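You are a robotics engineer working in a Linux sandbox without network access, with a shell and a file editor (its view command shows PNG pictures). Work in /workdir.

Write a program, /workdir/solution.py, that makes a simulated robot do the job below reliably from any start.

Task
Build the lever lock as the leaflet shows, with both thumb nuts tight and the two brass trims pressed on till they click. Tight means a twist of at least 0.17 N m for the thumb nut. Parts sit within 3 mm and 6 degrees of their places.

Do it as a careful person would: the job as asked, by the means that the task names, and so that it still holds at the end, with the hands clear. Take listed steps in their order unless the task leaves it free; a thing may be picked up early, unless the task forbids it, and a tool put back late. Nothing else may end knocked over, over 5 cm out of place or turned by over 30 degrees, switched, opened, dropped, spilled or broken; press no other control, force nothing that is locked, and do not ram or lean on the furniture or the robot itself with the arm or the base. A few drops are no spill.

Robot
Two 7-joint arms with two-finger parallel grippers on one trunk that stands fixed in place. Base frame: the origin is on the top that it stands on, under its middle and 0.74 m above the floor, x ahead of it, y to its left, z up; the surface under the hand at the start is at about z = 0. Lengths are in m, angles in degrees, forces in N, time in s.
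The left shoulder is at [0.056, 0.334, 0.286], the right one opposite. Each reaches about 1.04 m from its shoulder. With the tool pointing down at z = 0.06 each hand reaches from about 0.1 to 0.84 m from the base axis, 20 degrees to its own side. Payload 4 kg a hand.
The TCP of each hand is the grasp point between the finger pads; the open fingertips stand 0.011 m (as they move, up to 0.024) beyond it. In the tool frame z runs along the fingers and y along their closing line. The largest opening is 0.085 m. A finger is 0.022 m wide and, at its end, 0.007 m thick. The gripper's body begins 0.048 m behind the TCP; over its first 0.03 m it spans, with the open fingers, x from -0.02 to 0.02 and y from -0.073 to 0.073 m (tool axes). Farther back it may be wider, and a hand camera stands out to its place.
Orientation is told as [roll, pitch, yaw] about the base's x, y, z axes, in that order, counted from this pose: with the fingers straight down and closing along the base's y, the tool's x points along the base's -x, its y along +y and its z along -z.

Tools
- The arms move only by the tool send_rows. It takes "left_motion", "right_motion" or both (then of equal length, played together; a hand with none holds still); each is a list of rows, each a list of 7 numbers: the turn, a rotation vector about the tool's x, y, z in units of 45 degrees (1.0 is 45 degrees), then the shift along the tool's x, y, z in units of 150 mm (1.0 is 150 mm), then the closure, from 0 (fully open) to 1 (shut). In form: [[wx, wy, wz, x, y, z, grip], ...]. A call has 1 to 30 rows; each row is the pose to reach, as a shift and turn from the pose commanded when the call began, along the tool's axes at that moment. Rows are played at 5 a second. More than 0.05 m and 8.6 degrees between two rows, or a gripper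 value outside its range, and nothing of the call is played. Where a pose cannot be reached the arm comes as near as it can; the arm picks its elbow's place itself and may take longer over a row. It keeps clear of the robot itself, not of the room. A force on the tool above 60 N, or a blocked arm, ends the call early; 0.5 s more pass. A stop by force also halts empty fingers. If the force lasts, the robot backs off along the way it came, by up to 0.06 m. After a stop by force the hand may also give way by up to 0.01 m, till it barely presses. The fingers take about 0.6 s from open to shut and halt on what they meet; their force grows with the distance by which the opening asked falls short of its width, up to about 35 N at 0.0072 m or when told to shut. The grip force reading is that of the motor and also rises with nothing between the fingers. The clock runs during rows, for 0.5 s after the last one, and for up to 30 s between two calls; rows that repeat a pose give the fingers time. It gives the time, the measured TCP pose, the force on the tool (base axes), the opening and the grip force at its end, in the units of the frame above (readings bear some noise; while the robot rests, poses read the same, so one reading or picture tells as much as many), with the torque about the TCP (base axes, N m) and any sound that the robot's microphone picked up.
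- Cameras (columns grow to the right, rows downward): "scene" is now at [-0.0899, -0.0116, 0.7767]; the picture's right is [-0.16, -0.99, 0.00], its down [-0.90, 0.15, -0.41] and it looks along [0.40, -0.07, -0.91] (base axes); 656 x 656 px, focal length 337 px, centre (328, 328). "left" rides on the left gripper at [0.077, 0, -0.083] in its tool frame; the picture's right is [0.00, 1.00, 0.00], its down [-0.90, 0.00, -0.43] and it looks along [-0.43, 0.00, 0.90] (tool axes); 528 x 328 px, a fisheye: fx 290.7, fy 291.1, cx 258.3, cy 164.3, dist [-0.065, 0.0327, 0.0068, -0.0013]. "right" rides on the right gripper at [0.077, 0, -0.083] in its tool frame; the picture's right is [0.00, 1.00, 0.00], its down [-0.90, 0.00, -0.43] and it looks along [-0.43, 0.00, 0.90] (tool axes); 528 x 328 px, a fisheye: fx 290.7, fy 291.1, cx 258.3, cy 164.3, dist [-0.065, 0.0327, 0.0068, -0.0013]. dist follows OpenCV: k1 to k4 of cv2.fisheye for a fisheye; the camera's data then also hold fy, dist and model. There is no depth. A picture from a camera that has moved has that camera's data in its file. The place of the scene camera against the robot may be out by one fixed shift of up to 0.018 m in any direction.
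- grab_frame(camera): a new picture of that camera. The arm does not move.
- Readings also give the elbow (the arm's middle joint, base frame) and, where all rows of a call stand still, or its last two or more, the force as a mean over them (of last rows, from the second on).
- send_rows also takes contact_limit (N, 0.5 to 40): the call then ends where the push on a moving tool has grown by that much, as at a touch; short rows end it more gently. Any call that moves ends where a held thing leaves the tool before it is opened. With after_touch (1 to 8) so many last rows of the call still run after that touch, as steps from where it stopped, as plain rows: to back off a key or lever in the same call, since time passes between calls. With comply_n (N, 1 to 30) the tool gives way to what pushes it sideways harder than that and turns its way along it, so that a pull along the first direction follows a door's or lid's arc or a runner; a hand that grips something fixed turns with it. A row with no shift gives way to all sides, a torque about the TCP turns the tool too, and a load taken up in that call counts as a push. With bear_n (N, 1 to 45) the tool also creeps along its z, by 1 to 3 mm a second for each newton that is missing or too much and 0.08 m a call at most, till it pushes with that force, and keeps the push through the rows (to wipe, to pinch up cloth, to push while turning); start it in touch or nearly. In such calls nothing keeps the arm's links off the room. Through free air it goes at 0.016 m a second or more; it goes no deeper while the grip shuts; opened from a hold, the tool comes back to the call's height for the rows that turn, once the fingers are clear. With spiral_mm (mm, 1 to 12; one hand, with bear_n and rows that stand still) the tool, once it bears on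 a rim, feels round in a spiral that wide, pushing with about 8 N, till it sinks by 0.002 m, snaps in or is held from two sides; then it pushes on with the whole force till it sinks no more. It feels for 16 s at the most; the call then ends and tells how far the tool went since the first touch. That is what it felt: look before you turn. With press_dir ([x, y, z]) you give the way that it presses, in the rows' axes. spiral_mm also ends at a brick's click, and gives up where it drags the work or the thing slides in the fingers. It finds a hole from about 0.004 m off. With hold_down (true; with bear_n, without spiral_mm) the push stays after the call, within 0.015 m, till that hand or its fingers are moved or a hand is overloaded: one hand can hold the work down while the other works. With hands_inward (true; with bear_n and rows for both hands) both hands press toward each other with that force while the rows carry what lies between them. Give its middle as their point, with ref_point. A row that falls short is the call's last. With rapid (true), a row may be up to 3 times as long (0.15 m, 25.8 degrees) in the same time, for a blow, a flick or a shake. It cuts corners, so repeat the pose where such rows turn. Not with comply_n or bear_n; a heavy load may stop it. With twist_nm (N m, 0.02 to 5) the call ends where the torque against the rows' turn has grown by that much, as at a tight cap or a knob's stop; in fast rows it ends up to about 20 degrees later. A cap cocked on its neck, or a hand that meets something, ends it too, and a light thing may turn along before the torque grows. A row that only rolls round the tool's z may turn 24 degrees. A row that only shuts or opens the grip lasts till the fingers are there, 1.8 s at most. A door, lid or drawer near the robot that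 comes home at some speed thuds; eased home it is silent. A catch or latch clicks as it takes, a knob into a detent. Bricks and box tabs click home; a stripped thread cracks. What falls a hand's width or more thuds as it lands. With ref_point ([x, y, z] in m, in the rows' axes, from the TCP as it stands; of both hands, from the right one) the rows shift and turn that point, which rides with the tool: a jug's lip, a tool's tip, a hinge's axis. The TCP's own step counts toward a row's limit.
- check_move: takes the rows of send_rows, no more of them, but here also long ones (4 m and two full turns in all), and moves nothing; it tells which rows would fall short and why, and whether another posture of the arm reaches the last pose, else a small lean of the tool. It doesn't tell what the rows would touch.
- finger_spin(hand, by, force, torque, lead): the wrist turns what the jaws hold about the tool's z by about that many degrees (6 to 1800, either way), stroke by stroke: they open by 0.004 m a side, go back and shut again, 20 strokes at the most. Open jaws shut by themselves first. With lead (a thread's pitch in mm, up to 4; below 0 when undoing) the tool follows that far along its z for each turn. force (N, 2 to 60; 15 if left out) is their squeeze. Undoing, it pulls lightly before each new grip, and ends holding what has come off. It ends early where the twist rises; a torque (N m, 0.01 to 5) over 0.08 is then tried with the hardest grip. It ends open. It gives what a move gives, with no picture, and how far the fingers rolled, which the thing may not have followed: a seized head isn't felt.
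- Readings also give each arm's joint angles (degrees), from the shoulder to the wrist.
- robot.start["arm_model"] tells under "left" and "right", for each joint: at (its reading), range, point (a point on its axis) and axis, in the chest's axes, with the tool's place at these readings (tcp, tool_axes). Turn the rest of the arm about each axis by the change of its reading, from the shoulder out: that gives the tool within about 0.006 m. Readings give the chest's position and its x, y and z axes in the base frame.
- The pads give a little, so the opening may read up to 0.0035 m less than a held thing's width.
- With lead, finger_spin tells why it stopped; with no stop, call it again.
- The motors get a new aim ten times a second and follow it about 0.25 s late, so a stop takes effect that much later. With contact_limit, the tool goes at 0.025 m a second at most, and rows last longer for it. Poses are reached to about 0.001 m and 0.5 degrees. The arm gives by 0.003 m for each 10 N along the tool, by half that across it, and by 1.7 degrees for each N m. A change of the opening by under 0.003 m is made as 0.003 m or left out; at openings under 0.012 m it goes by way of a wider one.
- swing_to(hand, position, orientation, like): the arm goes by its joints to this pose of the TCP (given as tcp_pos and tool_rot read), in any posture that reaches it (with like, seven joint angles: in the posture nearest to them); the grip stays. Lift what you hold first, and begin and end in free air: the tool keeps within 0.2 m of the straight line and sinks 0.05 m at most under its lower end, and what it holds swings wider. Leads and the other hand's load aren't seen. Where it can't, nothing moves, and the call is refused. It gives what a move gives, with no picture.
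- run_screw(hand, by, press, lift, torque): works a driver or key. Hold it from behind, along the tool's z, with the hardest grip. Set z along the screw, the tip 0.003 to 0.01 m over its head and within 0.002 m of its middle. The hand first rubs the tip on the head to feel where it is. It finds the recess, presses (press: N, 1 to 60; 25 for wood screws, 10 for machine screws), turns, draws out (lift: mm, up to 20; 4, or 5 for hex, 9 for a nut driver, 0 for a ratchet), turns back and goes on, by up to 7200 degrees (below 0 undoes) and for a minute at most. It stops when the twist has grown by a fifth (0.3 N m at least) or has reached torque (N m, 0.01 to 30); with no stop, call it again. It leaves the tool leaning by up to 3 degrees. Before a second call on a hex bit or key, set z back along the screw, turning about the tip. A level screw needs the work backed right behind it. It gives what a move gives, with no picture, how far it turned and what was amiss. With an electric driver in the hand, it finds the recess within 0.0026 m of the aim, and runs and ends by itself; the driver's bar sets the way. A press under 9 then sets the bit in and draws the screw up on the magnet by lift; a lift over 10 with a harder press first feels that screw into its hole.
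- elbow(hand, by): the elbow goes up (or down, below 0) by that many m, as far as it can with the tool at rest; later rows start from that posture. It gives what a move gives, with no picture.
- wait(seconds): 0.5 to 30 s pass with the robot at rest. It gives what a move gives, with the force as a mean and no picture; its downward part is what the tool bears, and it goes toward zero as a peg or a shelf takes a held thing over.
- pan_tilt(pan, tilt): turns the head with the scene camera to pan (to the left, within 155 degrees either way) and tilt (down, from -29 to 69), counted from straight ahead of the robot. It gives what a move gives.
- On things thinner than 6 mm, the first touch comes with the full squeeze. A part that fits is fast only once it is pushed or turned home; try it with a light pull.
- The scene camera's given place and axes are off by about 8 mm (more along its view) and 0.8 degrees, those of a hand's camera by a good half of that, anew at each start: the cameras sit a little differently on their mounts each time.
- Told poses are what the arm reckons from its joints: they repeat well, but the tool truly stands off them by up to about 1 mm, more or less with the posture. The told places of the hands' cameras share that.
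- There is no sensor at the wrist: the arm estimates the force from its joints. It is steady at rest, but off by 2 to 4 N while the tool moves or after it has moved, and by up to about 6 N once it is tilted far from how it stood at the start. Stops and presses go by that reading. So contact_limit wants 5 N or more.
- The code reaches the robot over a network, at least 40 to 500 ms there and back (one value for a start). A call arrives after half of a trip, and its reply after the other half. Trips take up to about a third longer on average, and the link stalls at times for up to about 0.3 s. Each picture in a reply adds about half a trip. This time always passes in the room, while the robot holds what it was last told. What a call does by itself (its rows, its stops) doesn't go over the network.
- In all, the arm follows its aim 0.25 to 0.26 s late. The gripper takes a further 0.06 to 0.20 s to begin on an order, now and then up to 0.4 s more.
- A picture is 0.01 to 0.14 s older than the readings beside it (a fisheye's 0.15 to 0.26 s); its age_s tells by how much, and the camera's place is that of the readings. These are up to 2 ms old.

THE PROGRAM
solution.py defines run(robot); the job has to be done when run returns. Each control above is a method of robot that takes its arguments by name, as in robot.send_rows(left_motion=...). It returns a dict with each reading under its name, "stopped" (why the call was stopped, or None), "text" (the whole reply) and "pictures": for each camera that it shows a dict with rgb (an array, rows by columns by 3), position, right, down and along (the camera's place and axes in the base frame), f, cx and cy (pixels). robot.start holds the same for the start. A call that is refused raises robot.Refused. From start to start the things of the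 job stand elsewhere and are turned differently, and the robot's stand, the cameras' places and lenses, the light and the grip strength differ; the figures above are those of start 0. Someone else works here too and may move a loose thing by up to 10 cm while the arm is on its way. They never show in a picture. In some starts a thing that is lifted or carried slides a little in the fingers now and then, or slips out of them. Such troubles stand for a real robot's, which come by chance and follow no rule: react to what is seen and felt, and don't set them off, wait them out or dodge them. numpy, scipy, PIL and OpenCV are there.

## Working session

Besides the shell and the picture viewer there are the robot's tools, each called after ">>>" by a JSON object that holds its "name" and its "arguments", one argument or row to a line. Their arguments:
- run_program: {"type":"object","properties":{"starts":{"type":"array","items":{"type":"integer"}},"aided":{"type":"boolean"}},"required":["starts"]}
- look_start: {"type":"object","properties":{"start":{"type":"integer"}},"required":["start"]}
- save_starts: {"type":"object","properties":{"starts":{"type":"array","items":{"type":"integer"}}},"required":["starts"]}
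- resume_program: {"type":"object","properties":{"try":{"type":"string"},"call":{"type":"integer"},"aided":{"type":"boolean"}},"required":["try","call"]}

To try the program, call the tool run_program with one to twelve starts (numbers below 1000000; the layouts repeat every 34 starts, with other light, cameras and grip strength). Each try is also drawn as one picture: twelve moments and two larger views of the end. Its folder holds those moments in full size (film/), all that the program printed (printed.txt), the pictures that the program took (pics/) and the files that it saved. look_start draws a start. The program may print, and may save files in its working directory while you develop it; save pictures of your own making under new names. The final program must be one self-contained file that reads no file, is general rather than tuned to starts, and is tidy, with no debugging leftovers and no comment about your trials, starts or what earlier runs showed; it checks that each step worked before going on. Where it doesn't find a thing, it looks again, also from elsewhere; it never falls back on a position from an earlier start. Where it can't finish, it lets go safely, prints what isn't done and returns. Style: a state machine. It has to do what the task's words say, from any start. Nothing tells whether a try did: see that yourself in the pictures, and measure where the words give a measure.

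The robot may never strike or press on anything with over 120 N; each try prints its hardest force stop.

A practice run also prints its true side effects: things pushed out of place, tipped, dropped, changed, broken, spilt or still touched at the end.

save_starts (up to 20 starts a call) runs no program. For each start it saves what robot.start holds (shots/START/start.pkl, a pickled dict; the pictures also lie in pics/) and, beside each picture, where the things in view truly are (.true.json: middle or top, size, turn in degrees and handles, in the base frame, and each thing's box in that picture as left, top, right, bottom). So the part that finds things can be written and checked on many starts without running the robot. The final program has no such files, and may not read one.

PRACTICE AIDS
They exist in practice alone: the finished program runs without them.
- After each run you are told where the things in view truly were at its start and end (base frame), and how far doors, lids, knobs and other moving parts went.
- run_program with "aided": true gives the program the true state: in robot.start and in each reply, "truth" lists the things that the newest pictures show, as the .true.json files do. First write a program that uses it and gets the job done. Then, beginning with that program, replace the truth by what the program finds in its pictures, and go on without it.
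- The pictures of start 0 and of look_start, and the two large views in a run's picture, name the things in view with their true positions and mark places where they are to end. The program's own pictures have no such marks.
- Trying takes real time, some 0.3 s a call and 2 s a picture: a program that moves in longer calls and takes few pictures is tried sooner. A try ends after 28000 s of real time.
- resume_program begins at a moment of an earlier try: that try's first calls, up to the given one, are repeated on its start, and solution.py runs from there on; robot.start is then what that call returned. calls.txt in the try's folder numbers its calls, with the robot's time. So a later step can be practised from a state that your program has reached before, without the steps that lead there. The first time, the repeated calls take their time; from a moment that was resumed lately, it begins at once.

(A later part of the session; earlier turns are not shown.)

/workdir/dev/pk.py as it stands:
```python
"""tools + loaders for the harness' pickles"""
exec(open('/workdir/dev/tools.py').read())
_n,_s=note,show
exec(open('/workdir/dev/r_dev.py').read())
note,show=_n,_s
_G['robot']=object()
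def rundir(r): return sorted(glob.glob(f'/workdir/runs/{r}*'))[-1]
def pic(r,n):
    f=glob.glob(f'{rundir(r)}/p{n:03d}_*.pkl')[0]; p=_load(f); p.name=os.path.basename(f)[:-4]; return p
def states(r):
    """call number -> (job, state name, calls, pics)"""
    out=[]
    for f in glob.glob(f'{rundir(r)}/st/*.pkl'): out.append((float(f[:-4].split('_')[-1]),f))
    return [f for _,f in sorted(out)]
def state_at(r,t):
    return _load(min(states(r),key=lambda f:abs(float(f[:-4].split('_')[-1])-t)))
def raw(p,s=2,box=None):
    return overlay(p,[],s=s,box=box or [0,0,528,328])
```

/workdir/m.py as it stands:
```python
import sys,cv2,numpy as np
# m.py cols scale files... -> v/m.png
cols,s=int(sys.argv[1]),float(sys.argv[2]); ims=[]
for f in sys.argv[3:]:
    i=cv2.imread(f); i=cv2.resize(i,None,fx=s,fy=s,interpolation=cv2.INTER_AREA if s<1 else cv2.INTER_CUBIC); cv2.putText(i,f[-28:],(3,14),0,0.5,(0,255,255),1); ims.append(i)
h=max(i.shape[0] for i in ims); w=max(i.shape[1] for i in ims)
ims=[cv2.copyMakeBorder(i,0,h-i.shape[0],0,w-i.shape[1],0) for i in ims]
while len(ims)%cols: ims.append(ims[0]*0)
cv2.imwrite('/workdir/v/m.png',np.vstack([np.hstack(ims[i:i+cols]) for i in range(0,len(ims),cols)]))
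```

>>> {"name": "run_program", "arguments": {
  "starts": [634,635,636,637,638,639,640,641,642,643]
}}

```text
start 634: the program ran to its end; ended at 1497 s after 782 calls; force stops 0; side effects: none; picture: runs/042_start634/film.png
truly, at the start (base frame, m): latch bolt middle [0.299, 0.601, 0.009], turned 5.0 degrees; latch spring middle [0.162, 0.532, 0.007], turned -78.0 degrees; latch follower middle [0.282, 0.724, 0.011], turned 56.0 degrees; snib slide middle [0.312, 0.521, 0.01], turned 68.0 degrees; dead bolt middle [0.385, 0.764, 0.012], turned 1.0 degrees; red lever plate middle [0.431, 0.363, 0.018], turned -94.0 degrees; blue lever plate middle [0.368, 0.274, 0.018], turned -94.0 degrees; yellow lever plate middle [0.438, 0.457, 0.018], turned -94.0 degrees; green lever plate middle [0.383, 0.461, 0.018], turned -94.0 degrees; purple lever plate middle [0.375, 0.367, 0.018], turned -94.0 degrees; key barrel middle [0.204, 0.475, 0.011], turned -12.0 degrees; spacer sleeve middle [0.428, -0.025, 0.013], turned -57.0 degrees; spacer sleeve middle [0.389, 0.017, 0.013], turned -78.0 degrees; clear lock plate middle [0.197, 0.064, 0.009], turned 15.0 degrees; spindle knob middle [0.295, 0.194, 0.034], turned 91.0 degrees; lever key middle [0.44, 0.132, 0.044], turned -89.0 degrees
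truly, at the end (base frame, m): latch bolt middle [0.274, 0.372, 0.031], turned -90.0 degrees; latch spring middle [0.278, 0.29, 0.029], turned 90.0 degrees; latch follower middle [0.244, 0.315, 0.033], turned -89.0 degrees; snib slide middle [0.211, 0.265, 0.032], turned -90.0 degrees; dead bolt middle [0.235, 0.385, 0.034], turned -89.0 degrees; red lever plate middle [0.235, 0.368, 0.028], turned -90.0 degrees; yellow lever plate middle [0.236, 0.367, 0.036], turned -90.0 degrees; green lever plate middle [0.235, 0.367, 0.04], turned -90.0 degrees; purple lever plate middle [0.235, 0.368, 0.044], turned -90.0 degrees; key barrel middle [0.209, 0.362, 0.033], turned -90.0 degrees; spacer sleeve middle [0.255, 0.28, 0.035], turned -30.0 degrees; spacer sleeve middle [0.204, 0.396, 0.035], turned -64.0 degrees; clear lock plate middle [0.243, 0.339, 0.056], turned -90.0 degrees; spindle knob middle [0.234, 0.312, 0.059], turned 90.0 degrees; lever key middle [0.208, 0.362, 0.058], turned -90.0 degrees; thumb nut middle [0.255, 0.28, 0.058], turned -21.0 degrees
dead bolt: it slipped out of the left hand
The lock is built.

start 635: the program ran to its end; ended at 1646 s after 755 calls; force stops 0; side effects: none; picture: runs/042_start635/film.png
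truly, at the start (base frame, m): latch bolt middle [0.161, -0.029, 0.009], turned 29.0 degrees; latch spring middle [0.425, -0.129, 0.007], turned 11.0 degrees; latch follower middle [0.024, -0.145, 0.011], turned -58.0 degrees; snib slide middle [0.224, 0.075, 0.01], turned 55.0 degrees; dead bolt middle [0.207, -0.173, 0.012], turned -153.0 degrees; red lever plate middle [0.403, 0.196, 0.018], turned -1.0 degrees; blue lever plate middle [0.496, 0.139, 0.018], turned -1.0 degrees; yellow lever plate middle [0.309, 0.197, 0.018], turned -1.0 degrees; green lever plate middle [0.308, 0.141, 0.018], turned -1.0 degrees; purple lever plate middle [0.402, 0.14, 0.018], turned -1.0 degrees; key barrel middle [0.123, 0.086, 0.011], turned 97.0 degrees; spacer sleeve middle [0.701, 0.033, 0.013], turned -32.0 degrees; spacer sleeve middle [0.607, 0.055, 0.013], turned 175.0 degrees; clear lock plate middle [0.642, -0.105, 0.009], turned -53.0 degrees; spindle knob middle [0.719, 0.111, 0.042], turned -27.0 degrees; lever key middle [0.636, 0.182, 0.044], turned 0.0 degrees
truly, at the end (base frame, m): latch bolt middle [0.378, 0.024, 0.031], turned 0.0 degrees; latch spring middle [0.459, 0.028, 0.029], turned 0.0 degrees; latch follower middle [0.436, -0.005, 0.033], turned 0.0 degrees; snib slide middle [0.485, -0.04, 0.032], turned 0.0 degrees; dead bolt middle [0.365, -0.015, 0.034], turned 0.0 degrees; blue lever plate middle [0.383, -0.015, 0.032], turned 0.0 degrees; green lever plate middle [0.383, -0.015, 0.04], turned 0.0 degrees; purple lever plate middle [0.383, -0.015, 0.044], turned 0.0 degrees; key barrel middle [0.389, -0.041, 0.033], turned -1.0 degrees; spacer sleeve middle [0.47, 0.005, 0.035], turned 1.0 degrees; clear lock plate middle [0.41, -0.007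, 0.056], turned 0.0 degrees; spindle knob middle [0.439, -0.015, 0.059], turned -90.0 degrees; lever key middle [0.389, -0.042, 0.058], turned 0.0 degrees; thumb nut middle [0.47, 0.005, 0.058], turned -43.0 degrees; thumb nut middle [0.354, -0.047, 0.058], turned 61.0 degrees; knob rose middle [0.438, -0.015, 0.055], turned 29.0 degrees
thumb nut: it did not run down tight
The lock is built.

start 636: the program ran to its end; ended at 1421 s after 735 calls; force stops 0; side effects: none; picture: runs/042_start636/film.png
truly, at the start (base frame, m): latch bolt middle [0.189, -0.203, 0.009], turned 12.0 degrees; latch spring middle [0.573, 0.193, 0.007], turned 112.0 degrees; latch follower middle [0.251, -0.086, 0.011], turned -134.0 degrees; snib slide middle [0.255, -0.002, 0.01], turned 28.0 degrees; dead bolt middle [0.125, 0.076, 0.012], turned -151.0 degrees; red lever plate middle [0.411, 0.176, 0.018], turned -6.0 degrees; blue lever plate middle [0.498, 0.111, 0.018], turned -6.0 degrees; yellow lever plate middle [0.317, 0.185, 0.018], turned -6.0 degrees; green lever plate middle [0.311, 0.13, 0.018], turned -6.0 degrees; purple lever plate middle [0.405, 0.12, 0.018], turned -6.0 degrees; key barrel middle [0.227, 0.178, 0.011], turned -57.0 degrees; spacer sleeve middle [0.558, 0.044, 0.013], turned -146.0 degrees; spacer sleeve middle [0.776, 0.001, 0.013], turned 134.0 degrees; clear lock plate middle [0.614, -0.102, 0.009], turned 153.0 degrees; spindle knob middle [0.669, 0.026, 0.034], turned -162.0 degrees; lever key middle [0.615, 0.171, 0.044], turned 0.0 degrees
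truly, at the end (base frame, m): latch bolt middle [0.378, 0.024, 0.031], turned 0.0 degrees; latch spring middle [0.46, 0.028, 0.029], turned -180.0 degrees; latch follower middle [0.436, -0.005, 0.033], turned 0.0 degrees; snib slide middle [0.485, -0.039, 0.032], turned 1.0 degrees; dead bolt middle [0.365, -0.015, 0.034], turned 0.0 degrees; green lever plate middle [0.383, -0.015, 0.04], turned 0.0 degrees; purple lever plate middle [0.383, -0.015, 0.044], turned 0.0 degrees; key barrel middle [0.389, -0.041, 0.033], turned 0.0 degrees; spacer sleeve middle [0.47, 0.005, 0.035], turned -83.0 degrees; clear lock plate middle [0.411, -0.007, 0.056], turned 0.0 degrees; spindle knob middle [0.438, -0.015, 0.059], turned -180.0 degrees; lever key middle [0.388, -0.042, 0.058], turned 0.0 degrees; thumb nut middle [0.354, -0.047, 0.058], turned 138.0 degrees; thumb nut middle [0.47, 0.005, 0.058], turned 117.0 degrees; knob rose middle [0.439, -0.015, 0.055], turned -179.0 degrees; keyhole shield middle [0.389, -0.045, 0.055], turned -2.0 degrees
latch bolt: it slipped out of the left hand
The lock is built.

start 637: the program ran to its end; ended at 521 s after 313 calls; force stops 0; side effects: none; picture: runs/042_start637/film.png
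truly, at the start (base frame, m): latch bolt middle [0.172, 0.238, 0.009], turned 176.0 degrees; latch spring middle [0.225, -0.255, 0.007], turned 126.0 degrees; latch follower middle [0.377, 0.189, 0.011], turned -157.0 degrees; snib slide middle [0.194, -0.004, 0.01], turned 127.0 degrees; dead bolt middle [0.11, -0.004, 0.012], turned -160.0 degrees; red lever plate middle [0.477, -0.099, 0.018], turned -93.0 degrees; blue lever plate middle [0.416, -0.19, 0.018], turned -93.0 degrees; yellow lever plate middle [0.482, -0.005, 0.018], turned -93.0 degrees; green lever plate middle [0.426, -0.003, 0.018], turned -93.0 degrees; purple lever plate middle [0.421, -0.096, 0.018], turned -93.0 degrees; key barrel middle [0.159, -0.101, 0.011], turned 86.0 degrees; spacer sleeve middle [0.296, -0.266, 0.013], turned -114.0 degrees; spacer sleeve middle [0.527, -0.421, 0.013], turned -180.0 degrees; clear lock plate middle [0.248, -0.381, 0.009], turned -80.0 degrees; spindle knob middle [0.576, -0.421, 0.034], turned 40.0 degrees; lever key middle [0.464, -0.313, 0.044], turned -82.0 degrees
truly, at the end (base frame, m): latch bolt middle [0.324, -0.077, 0.031], turned -90.0 degrees; latch spring middle [0.328, -0.161, 0.029], turned 90.0 degrees; latch follower middle [0.295, -0.135, 0.033], turned -90.0 degrees; snib slide middle [0.261, -0.186, 0.032], turned -90.0 degrees; dead bolt middle [0.285, -0.064, 0.034], turned -90.0 degrees; red lever plate middle [0.285, -0.083, 0.028], turned -90.0 degrees; blue lever plate middle [0.285, -0.083, 0.032], turned -90.0 degrees; yellow lever plate middle [0.285, -0.083, 0.036], turned -90.0 degrees; green lever plate middle [0.285, -0.083, 0.04], turned -91.0 degrees; purple lever plate middle [0.382, -0.083, 0.002], turned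 -93.0 degrees; key barrel middle [0.159, -0.101, 0.011], turned 86.0 degrees; spacer sleeve middle [0.296, -0.266, 0.013], turned -114.0 degrees; spacer sleeve middle [0.527, -0.421, 0.013], turned -180.0 degrees; clear lock plate middle [0.248, -0.381, 0.009], turned -80.0 degrees; spindle knob middle [0.576, -0.421, 0.034], turned 40.0 degrees; lever key middle [0.464, -0.313, 0.044], turned -82.0 degrees
purple lever: it slipped out of the left hand
purple lever: too many tries to find a way to take it
Not done: purple lever, sleeve, sleeve, key barrel, clear plate, thumb nut, thumb nut, oval trim, round trim, key, knob

start 638: the program ran to its end; ended at 243 s after 62 calls; force stops 0; side effects: none; picture: runs/042_start638/film.png
truly, at the start (base frame, m): latch bolt middle [0.299, 0.639, 0.009], turned -76.0 degrees; latch spring middle [0.605, 0.145, 0.007], turned 174.0 degrees; latch follower middle [0.125, 0.61, 0.011], turned 28.0 degrees; snib slide middle [0.405, 0.569, 0.01], turned 142.0 degrees; dead bolt middle [0.327, 0.793, 0.012], turned -5.0 degrees; red lever plate middle [0.497, 0.397, 0.018], turned -92.0 degrees; blue lever plate middle [0.438, 0.305, 0.018], turned -92.0 degrees; yellow lever plate middle [0.5, 0.491, 0.018], turned -92.0 degrees; green lever plate middle [0.444, 0.493, 0.018], turned -92.0 degrees; purple lever plate middle [0.441, 0.399, 0.018], turned -92.0 degrees; key barrel middle [0.157, 0.663, 0.011], turned -11.0 degrees; spacer sleeve middle [0.189, 0.319, 0.013], turned -105.0 degrees; spacer sleeve middle [0.425, 0.162, 0.021], turned -137.0 degrees; clear lock plate middle [0.176, 0.118, 0.009], turned 13.0 degrees; spindle knob middle [0.49, 0.149, 0.042], turned 155.0 degrees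; lever key middle [0.478, 0.195, 0.044], turned -100.0 degrees
truly, at the end (base frame, m): latch bolt middle [0.299, 0.639, 0.009], turned -76.0 degrees; latch spring middle [0.528, 0.162, 0.007], turned 174.0 degrees; latch follower middle [0.125, 0.61, 0.011], turned 28.0 degrees; snib slide middle [0.405, 0.569, 0.01], turned 142.0 degrees; dead bolt middle [0.327, 0.793, 0.012], turned -5.0 degrees; red lever plate middle [0.497, 0.397, 0.018], turned -92.0 degrees; blue lever plate middle [0.438, 0.305, 0.018], turned -92.0 degrees; yellow lever plate middle [0.5, 0.491, 0.018], turned -92.0 degrees; green lever plate middle [0.444, 0.493, 0.018], turned -92.0 degrees; purple lever plate middle [0.441, 0.399, 0.018], turned -92.0 degrees; key barrel middle [0.157, 0.663, 0.011], turned -11.0 degrees; spacer sleeve middle [0.189, 0.319, 0.013], turned -105.0 degrees; spacer sleeve middle [0.425, 0.162, 0.021], turned -137.0 degrees; clear lock plate middle [0.176, 0.118, 0.009], turned 13.0 degrees; spindle knob middle [0.49, 0.149, 0.042], turned 155.0 degrees; lever key middle [0.478, 0.195, 0.044], turned -100.0 degrees
spring: the fingers did not close on it
spring: too many tries to find a way to take it
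Not done: spring, latch bolt, snib, follower, dead bolt, red lever, blue lever, yellow lever, green lever, purple lever, sleeve, sleeve, key barrel, clear plate, thumb nut, thumb nut, oval trim, round trim, key, knob

start 639: the program ran to its end; ended at 1988 s after 876 calls; force stops 0; side effects: none; picture: runs/042_start639/film.png
truly, at the start (base frame, m): latch bolt middle [0.437, 0.115, 0.009], turned 43.0 degrees; latch spring middle [0.543, -0.367, 0.007], turned 111.0 degrees; latch follower middle [0.135, -0.125, 0.011], turned -64.0 degrees; snib slide middle [0.241, 0.108, 0.01], turned -15.0 degrees; dead bolt middle [0.079, -0.03, 0.012], turned -95.0 degrees; red lever plate middle [0.476, -0.113, 0.018], turned -89.0 degrees; blue lever plate middle [0.422, -0.209, 0.018], turned -89.0 degrees; yellow lever plate middle [0.473, -0.019, 0.018], turned -89.0 degrees; green lever plate middle [0.417, -0.021, 0.018], turned -89.0 degrees; purple lever plate middle [0.42, -0.115, 0.018], turned -89.0 degrees; key barrel middle [0.174, -0.03, 0.011], turned -54.0 degrees; spacer sleeve middle [0.138, -0.36, 0.013], turned 0.0 degrees; spacer sleeve middle [0.237, -0.232, 0.013], turned 10.0 degrees; clear lock plate middle [0.301, -0.338, 0.009], turned -89.0 degrees; spindle knob middle [0.464, -0.438, 0.034], turned -52.0 degrees; lever key middle [0.471, -0.315, 0.044], turned -90.0 degrees
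truly, at the end (base frame, m): latch bolt middle [0.324, -0.078, 0.031], turned -90.0 degrees; latch spring middle [0.328, -0.16, 0.029], turned -90.0 degrees; latch follower middle [0.295, -0.136, 0.033], turned -91.0 degrees; snib slide middle [0.261, -0.185, 0.032], turned -90.0 degrees; dead bolt middle [0.285, -0.064, 0.034], turned -90.0 degrees; red lever plate middle [0.285, -0.083, 0.028], turned -90.0 degrees; blue lever plate middle [0.285, -0.083, 0.032], turned -90.0 degrees; yellow lever plate middle [0.285, -0.083, 0.036], turned -90.0 degrees; green lever plate middle [0.285, -0.083, 0.04], turned -90.0 degrees; purple lever plate middle [0.285, -0.083, 0.044], turned -90.0 degrees; key barrel middle [0.26, -0.087, 0.033], turned -90.0 degrees; spacer sleeve middle [0.305, -0.17, 0.035], turned 98.0 degrees; spacer sleeve middle [0.253, -0.053, 0.035], turned 59.0 degrees; clear lock plate middle [0.293, -0.109, 0.056], turned -90.0 degrees; spindle knob middle [0.285, -0.138, 0.059], turned 0.0 degrees; lever key middle [0.26, -0.088, 0.058], turned -90.0 degrees
spring: the fingers did not close on it
The lock is built.

start 640: the program ran to its end; ended at 1575 s after 684 calls; force stops 0; side effects: none; picture: runs/042_start640/film.png
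truly, at the start (base frame, m): latch bolt middle [0.218, 0.053, 0.009], turned 77.0 degrees; latch spring middle [0.28, 0.051, 0.007], turned -44.0 degrees; latch follower middle [0.208, -0.062, 0.011], turned 142.0 degrees; snib slide middle [0.138, 0.178, 0.01], turned -120.0 degrees; dead bolt middle [0.282, -0.086, 0.012], turned 80.0 degrees; red lever plate middle [0.427, 0.191, 0.018], turned 5.0 degrees; blue lever plate middle [0.525, 0.143, 0.018], turned 5.0 degrees; yellow lever plate middle [0.333, 0.183, 0.018], turned 5.0 degrees; green lever plate middle [0.338, 0.128, 0.018], turned 5.0 degrees; purple lever plate middle [0.431, 0.135, 0.018], turned 5.0 degrees; key barrel middle [0.045, 0.118, 0.011], turned -26.0 degrees; spacer sleeve middle [0.683, 0.256, 0.013], turned -132.0 degrees; spacer sleeve middle [0.539, -0.039, 0.013], turned 117.0 degrees; clear lock plate middle [0.709, -0.093, 0.009], turned -52.0 degrees; spindle knob middle [0.715, 0.071, 0.034], turned 78.0 degrees; lever key middle [0.619, 0.175, 0.044], turned 1.0 degrees
truly, at the end (base frame, m): latch bolt middle [0.378, 0.024, 0.031], turned 0.0 degrees; latch spring middle [0.459, 0.028, 0.029], turned 0.0 degrees; latch follower middle [0.435, -0.004, 0.033], turned 0.0 degrees; snib slide middle [0.485, -0.039, 0.032], turned 0.0 degrees; dead bolt middle [0.365, -0.015, 0.034], turned 0.0 degrees; blue lever plate middle [0.383, -0.015, 0.032], turned 0.0 degrees; green lever plate middle [0.383, -0.015, 0.04], turned 0.0 degrees; purple lever plate middle [0.383, -0.015, 0.044], turned 0.0 degrees; key barrel middle [0.388, -0.041, 0.033], turned 0.0 degrees; spacer sleeve middle [0.47, 0.005, 0.035], turned -136.0 degrees; clear lock plate middle [0.411, -0.006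, 0.056], turned 0.0 degrees; spindle knob middle [0.438, -0.014, 0.059], turned 90.0 degrees; lever key middle [0.389, -0.041, 0.058], turned 0.0 degrees; thumb nut middle [0.354, -0.047, 0.058], turned 81.0 degrees; thumb nut middle [0.47, 0.005, 0.058], turned -143.0 degrees; knob rose middle [0.439, -0.014, 0.055], turned 41.0 degrees
The lock is built.

start 641: the program ran to its end; ended at 1339 s after 697 calls; force stops 0; side effects: none; picture: runs/042_start641/film.png
truly, at the start (base frame, m): latch bolt middle [0.304, 0.721, 0.009], turned -64.0 degrees; latch spring middle [0.293, 0.523, 0.007], turned -77.0 degrees; latch follower middle [0.351, 0.515, 0.011], turned 127.0 degrees; snib slide middle [0.143, 0.598, 0.01], turned 152.0 degrees; dead bolt middle [0.571, 0.697, 0.012], turned -16.0 degrees; red lever plate middle [0.491, 0.498, 0.018], turned -93.0 degrees; blue lever plate middle [0.431, 0.407, 0.018], turned -93.0 degrees; yellow lever plate middle [0.495, 0.592, 0.018], turned -93.0 degrees; green lever plate middle [0.439, 0.595, 0.018], turned -93.0 degrees; purple lever plate middle [0.435, 0.501, 0.018], turned -93.0 degrees; key barrel middle [0.114, 0.514, 0.011], turned -54.0 degrees; spacer sleeve middle [0.392, 0.006, 0.013], turned -123.0 degrees; spacer sleeve middle [0.422, 0.198, 0.021], turned 145.0 degrees; clear lock plate middle [0.15, 0.177, 0.009], turned 161.0 degrees; spindle knob middle [0.545, 0.093, 0.034], turned 139.0 degrees; lever key middle [0.466, 0.202, 0.044], turned -113.0 degrees
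truly, at the end (base frame, m): latch bolt middle [0.324, 0.422, 0.031], turned -90.0 degrees; latch spring middle [0.328, 0.34, 0.029], turned -90.0 degrees; latch follower middle [0.294, 0.365, 0.033], turned -89.0 degrees; snib slide middle [0.261, 0.315, 0.032], turned -90.0 degrees; dead bolt middle [0.285, 0.435, 0.034], turned -90.0 degrees; blue lever plate middle [0.285, 0.417, 0.032], turned -90.0 degrees; green lever plate middle [0.285, 0.417, 0.04], turned -90.0 degrees; purple lever plate middle [0.286, 0.418, 0.044], turned -90.0 degrees; key barrel middle [0.26, 0.412, 0.033], turned -90.0 degrees; spacer sleeve middle [0.254, 0.446, 0.035], turned -95.0 degrees; spacer sleeve middle [0.305, 0.33, 0.035], turned 67.0 degrees; clear lock plate middle [0.294, 0.39, 0.056], turned -90.0 degrees; spindle knob middle [0.285, 0.362, 0.059], turned -180.0 degrees; lever key middle [0.26, 0.412, 0.058], turned -90.0 degrees; thumb nut middle [0.253, 0.446, 0.058], turned -72.0 degrees; thumb nut middle [0.305, 0.33, 0.058], turned 22.0 degrees
The lock is built.

start 642: the program ran to its end; ended at 1695 s after 787 calls; force stops 0; side effects: none; picture: runs/042_start642/film.png
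truly, at the start (base frame, m): latch bolt middle [0.082, 0.217, 0.009], turned -135.0 degrees; latch spring middle [0.101, 0.128, 0.007], turned 35.0 degrees; latch follower middle [0.263, 0.35, 0.011], turned -165.0 degrees; snib slide middle [0.27, 0.282, 0.01], turned 52.0 degrees; dead bolt middle [0.414, 0.395, 0.012], turned -129.0 degrees; red lever plate middle [0.385, 0.071, 0.018], turned -91.0 degrees; blue lever plate middle [0.327, -0.022, 0.018], turned -91.0 degrees; yellow lever plate middle [0.386, 0.165, 0.018], turned -91.0 degrees; green lever plate middle [0.33, 0.166, 0.018], turned -91.0 degrees; purple lever plate middle [0.329, 0.072, 0.018], turned -91.0 degrees; key barrel middle [0.139, 0.427, 0.011], turned 92.0 degrees; spacer sleeve middle [0.241, -0.054, 0.013], turned 57.0 degrees; spacer sleeve middle [0.095, -0.039, 0.013], turned 57.0 degrees; clear lock plate middle [0.111, -0.182, 0.009], turned -16.0 degrees; spindle knob middle [0.416, -0.211, 0.034], turned -73.0 degrees; lever key middle [0.356, -0.168, 0.044], turned -106.0 degrees
truly, at the end (base frame, m): latch bolt middle [0.224, 0.122, 0.031], turned -90.0 degrees; latch spring middle [0.228, 0.039, 0.029], turned -90.0 degrees; latch follower middle [0.195, 0.065, 0.033], turned -90.0 degrees; snib slide middle [0.161, 0.015, 0.032], turned -90.0 degrees; dead bolt middle [0.185, 0.135, 0.034], turned -90.0 degrees; red lever plate middle [0.185, 0.118, 0.028], turned -90.0 degrees; blue lever plate middle [0.185, 0.118, 0.032], turned -90.0 degrees; yellow lever plate middle [0.185, 0.118, 0.036], turned -90.0 degrees; green lever plate middle [0.185, 0.117, 0.04], turned -90.0 degrees; purple lever plate middle [0.185, 0.118, 0.044], turned -90.0 degrees; key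 barrel middle [0.159, 0.112, 0.033], turned -90.0 degrees; spacer sleeve middle [0.153, 0.146, 0.035], turned 81.0 degrees; spacer sleeve middle [0.205, 0.03, 0.035], turned 18.0 degrees; clear lock plate middle [0.193, 0.09, 0.056], turned -90.0 degrees; spindle knob middle [0.185, 0.062, 0.059], turned -90.0 degrees; lever key middle [0.158, 0.112, 0.058], turned -89.0 degrees
latch bolt: the right arm was stopped on its way
The lock is built.

start 643: the program ran to its end; ended at 928 s after 481 calls; force stops 0; side effects: none; picture: runs/042_start643/film.png
truly, at the start (base frame, m): latch bolt middle [0.402, 0.592, 0.009], turned 83.0 degrees; latch spring middle [0.436, 0.191, 0.007], turned 168.0 degrees; latch follower middle [0.277, 0.708, 0.011], turned 82.0 degrees; snib slide middle [0.073, 0.556, 0.01], turned -169.0 degrees; dead bolt middle [0.296, 0.525, 0.012], turned 106.0 degrees; red lever plate middle [0.431, 0.339, 0.018], turned -90.0 degrees; blue lever plate middle [0.375, 0.245, 0.018], turned -90.0 degrees; yellow lever plate middle [0.431, 0.433, 0.018], turned -90.0 degrees; green lever plate middle [0.375, 0.433, 0.018], turned -90.0 degrees; purple lever plate middle [0.375, 0.339, 0.018], turned -90.0 degrees; key barrel middle [0.215, 0.585, 0.011], turned 14.0 degrees; spacer sleeve middle [0.128, 0.211, 0.013], turned 74.0 degrees; spacer sleeve middle [0.409, 0.01, 0.013], turned -82.0 degrees; clear lock plate middle [0.25, 0.082, 0.009], turned -93.0 degrees; spindle knob middle [0.497, 0.026, 0.034], turned -102.0 degrees; lever key middle [0.421, 0.135, 0.044], turned -90.0 degrees
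truly, at the end (base frame, m): latch bolt middle [0.274, 0.373, 0.031], turned -90.0 degrees; latch spring middle [0.278, 0.289, 0.029], turned 90.0 degrees; latch follower middle [0.245, 0.315, 0.033], turned -90.0 degrees; snib slide middle [0.212, 0.265, 0.032], turned -90.0 degrees; dead bolt middle [0.235, 0.386, 0.034], turned -90.0 degrees; red lever plate middle [0.235, 0.367, 0.028], turned -90.0 degrees; blue lever plate middle [0.235, 0.367, 0.032], turned -90.0 degrees; yellow lever plate middle [0.235, 0.368, 0.036], turned -90.0 degrees; green lever plate middle [0.235, 0.368, 0.04], turned -90.0 degrees; purple lever plate middle [0.235, 0.367, 0.044], turned -90.0 degrees; key barrel middle [0.215, 0.585, 0.011], turned 14.0 degrees; spacer sleeve middle [0.203, 0.395, 0.035], turned 79.0 degrees; spacer sleeve middle [0.409, 0.01, 0.013], turned -82.0 degrees; clear lock plate middle [0.25, 0.082, 0.009], turned -93.0 degrees; spindle knob middle [0.497, 0.026, 0.034], turned -102.0 degrees; lever key middle [0.421, 0.135, 0.044], turned -90.0 degrees
sleeve: too many tries to find a way to take it
Not done: sleeve, key barrel, clear plate, thumb nut, thumb nut, oval trim, round trim, key, knob
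```

```bash
cd /workdir; cmp solution.py dev/final_v13.py && echo same; cat dev/cl.py; for k in 637 638 643; do ls runs/042_start$k/pics | tail -24 | grep png | tr '\n' ' '; echo; tail -12 runs/042_start$k/calls.txt | cut -c1-150; done
```

```text
same
"""pictures of a clean run (png + json), with the mount measured as the program does"""
exec(open('/workdir/dev/pk.py').read())
def frames(r):
    d=rundir(r)+'/pics'; out=[]
    for f in sorted(glob.glob(d+'/*.png'),key=lambda f:int(os.path.basename(f).split('_')[0])):
        j=json.load(open(f[:-4]+'.json')) if os.path.exists(f[:-4]+'.json') else None
        if j: j['rgb']=cv2.imread(f)[:,:,::-1].copy(); j['name']=os.path.basename(f)[:-4]; out.append(j)
    return out
def cpic(j,mount=None,opening=WIDE):
    side=j['name'].split('_')[1]; p=Picture(j,side)
    if side!='scene':
        tool=p.told@inverse(CAMERA_MOUNT); p=Picture(j,side,tool,opening); p.pose=tool@(CAMERA_MOUNT if mount is None else mount)
    p.name=j['name']; return p
285_left.png 297_left.png 306_left.png 310_left.png 324_left.png 328_left.png 332_left.png 336_left.png 341_left.png 345_left.png 348_left.png 352_left.png 
302 503.7 s send_rows
303 506.0 s swing_to
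304 507.6 s swing_to
305 507.9 s grab_frame
306 511.5 s send_rows
307 512.4 s swing_to
308 512.7 s grab_frame
309 513.5 s send_rows
310 515.2 s swing_to
311 517.4 s swing_to
312 517.8 s grab_frame
313 521.3 s send_rows
019_right.png 021_left.png 024_left.png 034_left.png 047_left.png 053_left.png 057_left.png 062_left.png 067_left.png 071_left.png 077_left.png 081_left.png 
51 181.6 s swing_to
52 183.9 s swing_to
53 184.4 s grab_frame
54 205.9 s send_rows
55 208.1 s swing_to
56 209.7 s swing_to
57 210.2 s grab_frame
58 211.3 s send_rows
59 212.8 s swing_to
60 215.2 s swing_to
61 215.7 s grab_frame
62 242.4 s send_rows
490_left.png 493_left.png 496_left.png 500_left.png 504_left.png 507_left.png 511_left.png 514_left.png 517_left.png 522_left.png 526_left.png 529_left.png 
470 902.8 s send_rows
471 906.6 s swing_to
472 907.9 s send_rows
473 908.5 s grab_frame
474 910.8 s send_rows
475 913.1 s swing_to
476 914.5 s swing_to
477 915.1 s grab_frame
478 916.1 s send_rows
479 918.9 s swing_to
480 919.5 s grab_frame
481 928.2 s send_rows
```

```bash
cd /workdir && cat src/40_finding.py | sed -n 175,538p
```

```text
    wiry = np.interp(np.sqrt(np.polyfit(across, light.T, 1, full=True)[1] / len(across)), (0.015, 0.04), (-1, 1))
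    mouth = 12.8 * max(abs(x) - 16, 0) / np.hypot(y, z)

    def score(slide):
        toward_eye = np.sign(x) * (along - slide)
        return np.select([toward_eye < -16, toward_eye < 16, toward_eye < 16 + mouth], [-1, 1, 0.5], -1) @ wiry / 4

    slide = max(along[abs(along) <= 10], key=score)
    note("coil", slide, score(slide) - score(0))
    return pose @ shift(x=slide) if score(slide) > score(0) + 9 else pose


def see_spindle(pictures, held):
    """How far the held knob is turned from this pose, by the tip of its square spindle in these pictures.

    The spindle mirrors its surroundings: its faces, the edge between them and the ground have other colours in each."""
    first, pose = pictures[0], pictures[0].tool @ held
    if not first.shows(apply(pose, [(0, 0, 0), (0, 0, 3)]), [(KNOB_HEAD, pose)]).all():
        return 0.0
    near, head = (cv2.dilate(first.silhouette(shape, pose), None, iterations=margin)
                  for shape, margin in ((KNOB_SPINDLE, 3), (KNOB_HEAD, 2)))
    pixels, axis = np.argwhere(near > head)[:, ::-1], 10 * pose[:3, 2]
    light = np.hstack([(picture.image[near > head] / picture.image[near > head].mean()) ** 1.6 for picture in pictures])

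    def misfit(values):
        yaw, across, down, swell, sharpness = values
        tip = apply(pose @ turn(z=yaw), KNOB_SPINDLE.solids[0][0][0])
        tip = np.roll(tip, 1 - np.argmin(length(tip - first.eye)), 0)[:3]
        corners = first.project(np.r_[tip[:1] + axis, tip, tip[:0:-1] + axis]) + (across, down)
        normals = unit(corners[1:] - corners[[0, 1, 2, 3, 2]])[:, ::-1] * (-1, 1)
        beyond = np.tanh(np.exp(sharpness) * (pixels @ normals.T - np.sum(corners[1:] * normals, 1) - swell * (np.arange(5) < 4)))
        body = np.prod((1 - beyond[:, :4]) / 2, 1, keepdims=True)
        terms = np.c_[(1 - body) * np.c_[np.ones(len(pixels)), pixels - corners[2]], body * beyond[:, 4:] ** np.arange(3)]
        return np.r_[(light - terms @ np.linalg.lstsq(terms, light, rcond=None)[0]).ravel(), 0.15 * values[3:]]

    fits = (least_squares(misfit, [yaw, 0, 0, 0, 0], x_scale=[5, 1, 1, 1, 1], loss="soft_l1", f_scale=0.04, max_nfev=25)
            for yaw in (-30, -8, 8, 30))
    return wrap(min(fits, key=lambda result: result.cost).x[0], 90)


def see_held(picture, kind, held, trust):
    """The pose, in the tool's axes, of a part that was last known to be held in the given one.

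    A pose to which it may have slid must fit better by `trust`. The key shows too little of itself to tell."""
    grip, before = picture.tool @ shift(z=tip_depth(picture.opening) - 5), picture.tool @ held
    if kind is SPRING:
        before = see_coil(picture, before)
    guesses = [before] if kind is KEY else [before, *slides(picture, kind.shape, before, grip)]
    fits = [fit([picture], kind.shape, guess, [1, 0.4, 0.7, 0.5, 1, 2], grip) for guess in guesses]
    worths = [likeness(picture, kind, pose) + trust * (rank == 0) for rank, pose in enumerate(fits)]
    note("held", np.array(worths))
    pose = fits[np.argmax(worths)]
    if kind is KNOB:
        pose = pose @ turn(z=yaw_of(inverse(pose) @ before))
    return inverse(picture.tool) @ pose


class Part:
    """A part as it was last seen, from where, and how sure that sighting is.

    One that has `strayed` need not rest in its usual way; `views` are the close pictures taken of it where it lies."""

    def __init__(self, kind, pose, worth=1.0, eye=None, strayed=False):
        self.kind, self.pose, self.worth, self.strayed, self.views = kind, pose, worth, strayed, []
        self.eye = self.middle + 200 * UP if eye is None else eye

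    @property
    def distance(self):
        return length(self.eye - self.middle)

    def seated(self, height):
        """The pose on the same line of sight in which the part rests at this height."""
        ray = self.eye - self.middle
        return shift(*ray * (height - apply(self.pose, self.kind.shape.points)[:, 2].min()) / ray[2]) @ self.pose

    @property
    def middle(self):
        return apply(self.pose, self.kind.middle)

    @property
    def points(self):
        return apply(self.pose, self.kind.shape.points[::3])

    def covers(self, picture, point):
        """Whether the picture shows this part where it would show the point."""
        return Delaunay(picture.project(self.points)).find_simplex(picture.project(point)) >= 0

    def overlaps(self, other):
        gap = length(self.middle - other.middle)
        if self.strayed or other.strayed:
            return self.kind is other.kind and gap < self.kind.radius
        if gap > self.kind.radius + other.kind.radius or (self.kind in BOARDS) != (other.kind in BOARDS):
            return False
        return any(np.mean(Delaunay(a.points[:, :2]).find_simplex(b.points[:, :2]) >= 0) > 0.2
                   for a, b in ((self, other), (other, self)))


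class Bench:
    """What is known of the bench: the case with the parts fitted so far, the boards and the loose parts.

    A part of the kind that has `strayed` is sought in any attitude, and in the case too if it is `maybe_inside`."""

    SURE, DOUBTFUL = 0.55, 0.3

    def __init__(self, case, room):
        self.case, self.room = case, room
        self.fitted, self.loose, self.refuted = [], [], []
        self.strayed, self.maybe_inside = None, False

    @property
    def wanted(self):
        return BOARDS + [kind for kind, _ in STEPS[len(self.fitted):]]

    def of_kind(self, *kinds):
        return [part for part in self.loose if part.kind in kinds]

    def missing(self):
        """The kinds of which not all parts have been seen for sure."""
        sure = [part.kind for part in self.loose if part.worth > self.SURE]
        return [kind for kind in dict.fromkeys(self.wanted) if sure.count(kind) < self.wanted.count(kind)]

    def lock(self):
        """The case and the fitted parts, as shapes with their poses."""
        return [(CASE, self.case), *((kind.shape, pose) for kind, pose in self.fitted_in_place())]

    def fitted_in_place(self):
        return [(kind, self.case @ place) for kind, place in self.fitted]

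    def assembly(self):
        return Assembly([(CASE, np.eye(4)), *((kind.shape, place) for kind, place in self.fitted)])

    def spots(self):
        """A grid of points over the part of the bench where parts may lie."""
        spots = apply(self.case, grid(range(-480, 401, 30), range(-330, 391, 30), 8))
        return spots[(self.room.workplace(spots) > 10) & (self.room.robot(spots) > 10)]

    def things(self, without=None):
        """The lock and the loose parts, as shapes with their poses."""
        return self.lock() + [(part.kind.shape, part.pose) for part in self.loose if part is not without]

    def ours(self, points):
        """Which points lie on this kit's share of the bench."""
        x, y, _ = np.moveaxis(apply(self.room.back, points), -1, 0)
        return (x > -500) & (x < 410) & (y > -365) & (self.room.workplace(points) > 0) & (self.room.robot(points) > 0)

    def in_case(self, points, margin=0):
        return np.all(np.abs(apply(inverse(self.case), points)[..., :2]) - margin < (85, 73), -1)

    def in_the_way(self, kind, place):
        """The loose part, if any, that one of this kind would meet as it comes down into its place."""
        points = apply(self.case @ place, kind.shape.points)
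        near = [part for part in self.loose if part.kind not in (kind, *BOARDS) and self.in_case(part.points, 15).any()]
        return next((part for part in near if Relief(part.middle, [(part.kind.shape, part.pose)]).headroom(points, 3) < 0), None)

    def support(self, kind, eye, point):
        """The heights at which a part seen from the eye in line with the point may rest, the likeliest first."""
        for board in self.of_kind(*BOARDS):
            top, shape = 2 * BOARD if board.kind is LEVER_BOARD and kind in LEVERS else BOARD, board.kind.shape
            share = (top + kind.middle[2] - point[2]) / (eye[2] - point[2])
            local = apply(inverse(board.pose), point + (eye - point) * share)
            inside = min(*(local - shape.low)[:2], *(shape.high - local)[:2])
            if inside > -4:
                return [top] if inside > 4 else [top, 0]
        return [0]

    def share_shown(self, picture, part):
        points = part.points[::5]
        tall = [(other.kind.shape, other.pose) for other in self.of_kind(KEY, KNOB) if other is not part]
        return np.mean(picture.shows(points, [(CASE, self.case), *tall]) & self.room.in_sight(picture.eye, points, picture.balls))

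    def rate(self, picture, kind, pose):
        part = Part(kind, pose, 0.0, picture.eye)
        if self.ours(part.points).mean() > 0.6 and self.in_case(part.points).mean() < 0.3:
            clear = self.room.in_sight(picture.eye, part.points[::5], picture.balls).mean()
            part.worth = likeness(picture, kind, pose, [(CASE, self.case)]) * (1 + clear) / 2
        return part

    def track(self, picture, part):
        """The part as the picture shows it, if it has hardly moved."""
        kind = part.kind
        if kind is KEY and tilt_of(part.pose) < 20 and self.of_kind(KEY_BOARD):
            pose = self.of_kind(KEY_BOARD)[0].pose @ KEY_STAND
            return self.rate(picture, KEY, fit([picture], KEY.shape, pose, [0.5, 0.5, 0, 0, 0, 1]))
        pose = locate(picture, kind.shape, [part.pose], 6, picture.tint(kind.colour), [(CASE, self.case)], step=8 if kind.radius > 30 else 20)[0]
        return self.rate(picture, kind, pose)

    def recognise(self, picture, kind, point):
        """The part of this kind that best explains the patch at the point."""
        found = [Part(kind, np.eye(4), 0.0)]
        for height, (rank, rest) in itertools.product(self.support(kind, picture.eye, point), enumerate(kind.rests)):
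            turns = kind.turns if abs(rest[2, 2]) > 0.99 else 1
            yaws = np.arange(0, 360 / turns, 15 if kind.radius < 25 else 10) if turns < ROUND else [0]
            middle = picture.on_plane(picture.project(point), height + apply(rest, kind.middle)[2])
            poses = [planar(*middle[:2], height, yaw) @ rest for yaw in yaws]
            for pose in locate(picture, kind.shape, poses, kind.radius, picture.tint(kind.colour), [(CASE, self.case)],
                               step=12 * (turns < ROUND), tries=2):
                found.append(self.rate(picture, kind, pose))
                found[-1].worth -= 0.05 * (rank > 0)
        return max(found, key=lambda part: part.worth)

    def measure(self, picture, part):
        """The part as this close picture shows it, together with the earlier ones if it has not moved since."""
        now = self.track(picture, part)
        if part.kind.colour:
            anew = self.recognise(picture, part.kind, part.middle)
            now = anew if anew.worth > now.worth + 0.02 else now
        if part.kind is BARREL:
            now.pose = see_slot(picture, now.pose)
        now.views = [picture, *(part.views if length(now.middle - part.middle) < 6 else [])]
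        if len(now.views) > 1:
            now.pose = fit(now.views, part.kind.shape, now.pose, [2, 2, 0, 0, 0, 3], shift(*now.middle), [(CASE, self.case)])
        return now

    def confirm(self, picture, part):
        """The part, whose pose is well known, as this picture shows it."""
        pose = fit([picture], part.kind.shape, part.pose, [1.5, 1.5, 0, 0, 0, 2], shift(*part.middle), self.lock())
        return Part(part.kind, pose, likeness(picture, part.kind, pose, self.lock()))

    def work_out(self, pictures, kind, point, radius, count=6, without=None):
        """The part that best explains what the pictures show near the point, if it may lie anyhow and on anything."""
        things = self.lock() + [(part.kind.shape, part.pose) for part in self.loose
                                if part.worth > self.SURE and not part.strayed and part is not without]
        relief, found = Relief(point, things), []

        def weigh(pose, at_rest):
            for spread in [[2, 2, 0.3, 0, 0, 4]] if at_rest else [[3, 3, 3, 6, 6, 6]] * 2:
                pose = fit(pictures, kind.shape, pose, spread, shift(*apply(pose, kind.middle)), things)
            if kind is SPRING:
                pose = pose @ kind.turned(x=-np.degrees(np.arctan2(pose[2, 1], pose[2, 2])))
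            part = Part(kind, pose, 0.06 * at_rest - 0.04 * (kind.tilt(pose) > 140), pictures[-1].eye, strayed=True)
            sunk, gap = np.mean(relief.headroom(part.points[:, None]) < -2), relief.headroom(part.points, 1.5)
            part.worth += evidence(pictures, kind, pose, things)
            part.worth -= 0.8 * sunk + np.clip(0.015 * (gap - 2), 0, 0.25) + np.mean(~self.ours(part.points))
            found.append(part)

        def weigh_both(plain, tilted):
            weigh(tilted, False)
            for pose in (plain, found[-1].pose):
                weigh(meet(pictures[:1], kind, settled(kind, pose, relief), 6)[1], True)

        for poses in attitudes(pictures, kind, point, radius, count):
            weigh_both(*poses)
        if kind is KEY:
            weigh_both(*[max(found, key=lambda part: part.worth).pose @ turn(z=180)] * 2)
        return max(found, key=lambda part: part.worth)

    def identify(self, pictures, part):
        """The part as these close pictures show it: as it was thought to lie, or anyhow near there or at a lead.

        The key stands only in a hole, and then shows so little that it is taken to be there until the fingers miss it."""
        kind, pose, lock = part.kind, part.pose, self.lock()
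        if kind is KEY and tilt_of(pose) < 45:
            for hole in self.case @ dict(STEPS)[KEY], *(board.pose @ KEY_STAND for board in self.of_kind(KEY_BOARD)):
                if length((hole - pose)[:2, 3]) < 12 and not self.refutals(standing := Part(KEY, hole, strayed=True)):
                    return standing
            pose = level(pose, pose[2, 3]) @ KEY.rests[0]
        pose = fit(pictures, kind.shape, pose, [2, 2, 0, 0, 0, 4], shift(*apply(pose, kind.middle)), lock)
        found = [Part(kind, pose, evidence(pictures, kind, pose, lock), pictures[-1].eye, strayed=True)]
        for point in spaced([part.middle, *itertools.islice(self.leads(pictures[0], kind), 4)], 25):
            found.append(self.work_out(pictures, kind, point, 22, without=part))
            if max(sighting.worth for sighting in found) > (0.8 if kind is KEY else 0.65):
                break
        note("identify", np.array([sighting.worth for sighting in found]))
        best = max(found, key=lambda sighting: sighting.worth - 0.15 * self.refutals(sighting))
        if kind in TURNED_OVER:
            best.pose = either_side_up(pictures, kind, best.pose, lock)
        return best

    def sits(self, pictures, kind, place):
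        """The pose, in the case's axes, in which the pictures show the part in its place; None if they do not."""
        others, found = self.lock(), []
        for picture in pictures:
            case, _ = see_case(picture, self.case, [(kind.shape, self.case @ place)], self.assembly())
            pose = see_coil(picture, case @ place) if kind is SPRING else case @ place
            pose = fit([picture], kind.shape, pose, [1.5, 1.5, 0.5, 0.5, 0.5, 3], others=others)
            worth = agreement(picture, kind.shape, pose, others) + likeness(picture, kind, pose, others)
            note("sits", worth, (inverse(case @ place) @ pose)[:3, 3], rotation_vector(inverse(case @ place) @ pose))
            show(picture, [(self.assembly(), case), (kind.shape, pose)])
            found.append((worth, level(inverse(case) @ pose, place[2, 3])))
        worth, pose = max(found, key=lambda item: item[0])
        return pose if worth > kind.proof and np.all(apart(pose, place) < (2.6, 5)) else None

    def leads(self, picture, kind):
        """Points at which the picture may show a part of this kind that has strayed, the likeliest first."""
        if kind is COVER:
            points = [apply(pose, kind.middle) for pose in large_things(picture, kind.shape)]
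        elif kind is KEY:
            points = lying_keys(picture, (2, LID + 3))[:6]
        else:
            known = self.fitted_in_place() + [(part.kind, part.pose) for part in self.loose if part.worth > self.SURE]
            alike = {"brass": "yellow", "yellow": "brass"}.get(kind.colour), kind.colour
            masks = [picture.silhouette(other.shape, pose) for other, pose in known if other.colour and other.colour in alike]
            taken = cv2.dilate(np.max([0 * picture.rgb[..., 0], *masks], 0), None, iterations=3)
            points = patches(picture, kind.colour, taken)
        for point in points:
            ray = picture.on_plane(picture.project(point), np.arange(80.0, 5, -2)[:, None])
            point = ray[np.argmax(np.r_[Relief(point, self.things()).headroom(ray[:-1, None]) < 6, True])]
            if self.ours(point) and (self.maybe_inside or not self.in_case(point, 6)):
                if self.room.in_sight(picture.eye, point[None], picture.balls) and picture.shows(point[None]):
                    yield point

    def search(self, picture, kinds):
        """Adds the parts of these kinds that the picture shows in places not yet accounted for."""
        for kind in kinds:
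            if kind is KEY and self.of_kind(KEY_BOARD):
                self.add([self.track(picture, Part(KEY, KEY_STAND))])
            if kind is self.strayed:
                self.add([self.work_out([picture], kind, point, min(kind.radius, 40), 3)
                          for point in itertools.islice(self.leads(picture, kind), 5)])
            if kind.colour is None and kind is not KEY:
                self.add([self.rate(picture, kind, pose) for pose in large_things(picture, kind.shape)])
        for colour in COLOURS:
            if any(kind.colour == colour for kind in kinds):
                alike = [kind for kind in dict.fromkeys(self.wanted) if kind.colour == colour]
                points = patches(picture, colour)
                points = points[self.ours(points) & ~self.in_case(points) & picture.shows(points, [(CASE, self.case)])]
                for point in points[self.room.in_sight(picture.eye, points, picture.balls)][:12]:
                    sure = [part for part in self.loose if part.worth > self.SURE and part.kind not in BOARDS]
                    if not any(part.covers(picture, point) for part in sure):
                        self.add([self.recognise(picture, kind, point) for kind in alike])

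    def add(self, sightings):
        """Keeps the surest sightings that do not overlap, as many of each kind as are wanted."""
        for part in sightings:
            part.strayed = part.kind is self.strayed
        sightings, self.loose = self.loose + sightings, []
        for part in sorted(sightings, key=lambda part: -part.worth):
            room = self.wanted.count(part.kind) > len(self.of_kind(part.kind))
            if room and part.worth > self.DOUBTFUL + 0.25 * self.refutals(part) and not any(map(part.overlaps, self.loose)):
                self.loose.append(part)

    def refutals(self, part):
        """How often a sighting like this one has proved false."""
        return sum((old.kind, old.strayed) == (part.kind, part.strayed) and length(old.middle - part.middle) < 15
                   for old in self.refuted)

    def replace(self, part, *parts):
        self.loose = [*parts, *(other for other in self.loose if other is not part)]

    def refute(self, part):
        """Forgets a part that is not where it was thought to be."""
        self.replace(part)
        self.refuted.append(part)

    def observe(self, picture, known=None):
        """Checks the known parts that the picture shows, but for the `known` one, and looks for the missing ones."""
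        for part in sorted(self.loose, key=lambda part: part.kind not in BOARDS):
            distance = length(part.middle - picture.eye)
            steady = part is known or part.strayed
            if not steady and distance < max(part.distance, 260) and self.share_shown(picture, part) > 0.85:
                now = self.track(picture, part)
                if now.worth > min(part.worth, self.SURE) and now.distance < part.distance + 40:
                    part.pose, part.worth, part.eye = now.pose, now.worth, now.eye
                elif now.worth < self.DOUBTFUL + 0.1:
                    part.worth = min(part.worth, self.DOUBTFUL + 0.01)
        sought = []
        while kinds := [kind for kind in self.missing() if kind not in sought]:
            self.search(picture, kinds)
            sought += kinds
        for part in self.loose:
            heights = self.support(part.kind, part.eye, part.middle)
            steady = part is known or part.strayed or part.kind in BOARDS
            if not steady and all(length(part.seated(z) - part.pose).max() > 1 for z in heights):
                part.pose = part.seated(heights[0])
```

```bash
cd /workdir && python m.py 2 1.6 runs/042_start637/pics/348_left.png runs/042_start637/pics/352_left.png runs/042_start638/pics/077_left.png runs/042_start638/pics/081_left.png runs/042_start643/pics/526_left.png runs/042_start643/pics/529_left.png; ls runs/042_start643/pics | grep png | tail -30 | tr '\n' ' '; sed -n '415,481p' runs/042_start643/calls.txt | tr '\n' ';'
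```

```text
393_right.png 401_right.png 408_right.png 429_right.png 437_right.png 442_left.png 447_left.png 451_left.png 454_left.png 456_left.png 460_left.png 464_left.png 466_left.png 470_left.png 474_left.png 478_left.png 482_left.png 486_left.png 490_left.png 493_left.png 496_left.png 500_left.png 504_left.png 507_left.png 511_left.png 514_left.png 517_left.png 522_left.png 526_left.png 529_left.png 415 748.0 s grab_frame;416 755.7 s send_rows;417 759.0 s swing_to;418 759.5 s grab_frame;419 766.6 s swing_to;420 767.2 s grab_frame;421 768.2 s send_rows;422 770.5 s swing_to;423 772.7 s swing_to;424 773.2 s grab_frame;425 780.9 s send_rows;426 783.0 s swing_to;427 784.7 s swing_to;428 785.2 s grab_frame;429 786.3 s send_rows;430 788.0 s swing_to;431 790.3 s swing_to;432 790.8 s grab_frame;433 795.8 s send_rows;434 798.0 s swing_to;435 798.6 s grab_frame;436 799.6 s send_rows;437 801.1 s swing_to;438 803.6 s swing_to;439 804.1 s grab_frame;440 815.6 s send_rows;441 824.3 s swing_to;442 825.6 s send_rows;443 826.1 s grab_frame;444 830.0 s send_rows;445 831.5 s swing_to;446 832.0 s grab_frame;447 833.0 s send_rows;448 835.8 s swing_to;449 836.3 s grab_frame;450 845.4 s send_rows;451 847.6 s swing_to;452 848.1 s grab_frame;453 849.2 s send_rows;454 852.8 s swing_to;455 856.3 s swing_to;456 856.8 s grab_frame;457 867.1 s send_rows;458 868.6 s swing_to;459 869.1 s grab_frame;460 870.1 s send_rows;461 873.2 s swing_to;462 876.3 s swing_to;463 876.9 s grab_frame;464 883.9 s send_rows;465 885.5 s swing_to;466 886.0 s grab_frame;467 887.1 s send_rows;468 889.9 s swing_to;469 890.4 s grab_frame;470 902.8 s send_rows;471 906.6 s swing_to;472 907.9 s send_rows;473 908.5 s grab_frame;474 910.8 s send_rows;475 913.1 s swing_to;476 914.5 s swing_to;477 915.1 s grab_frame;478 916.1 s send_rows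;479 918.9 s swing_to;480 919.5 s grab_frame;481 928.2 s send_rows;
```

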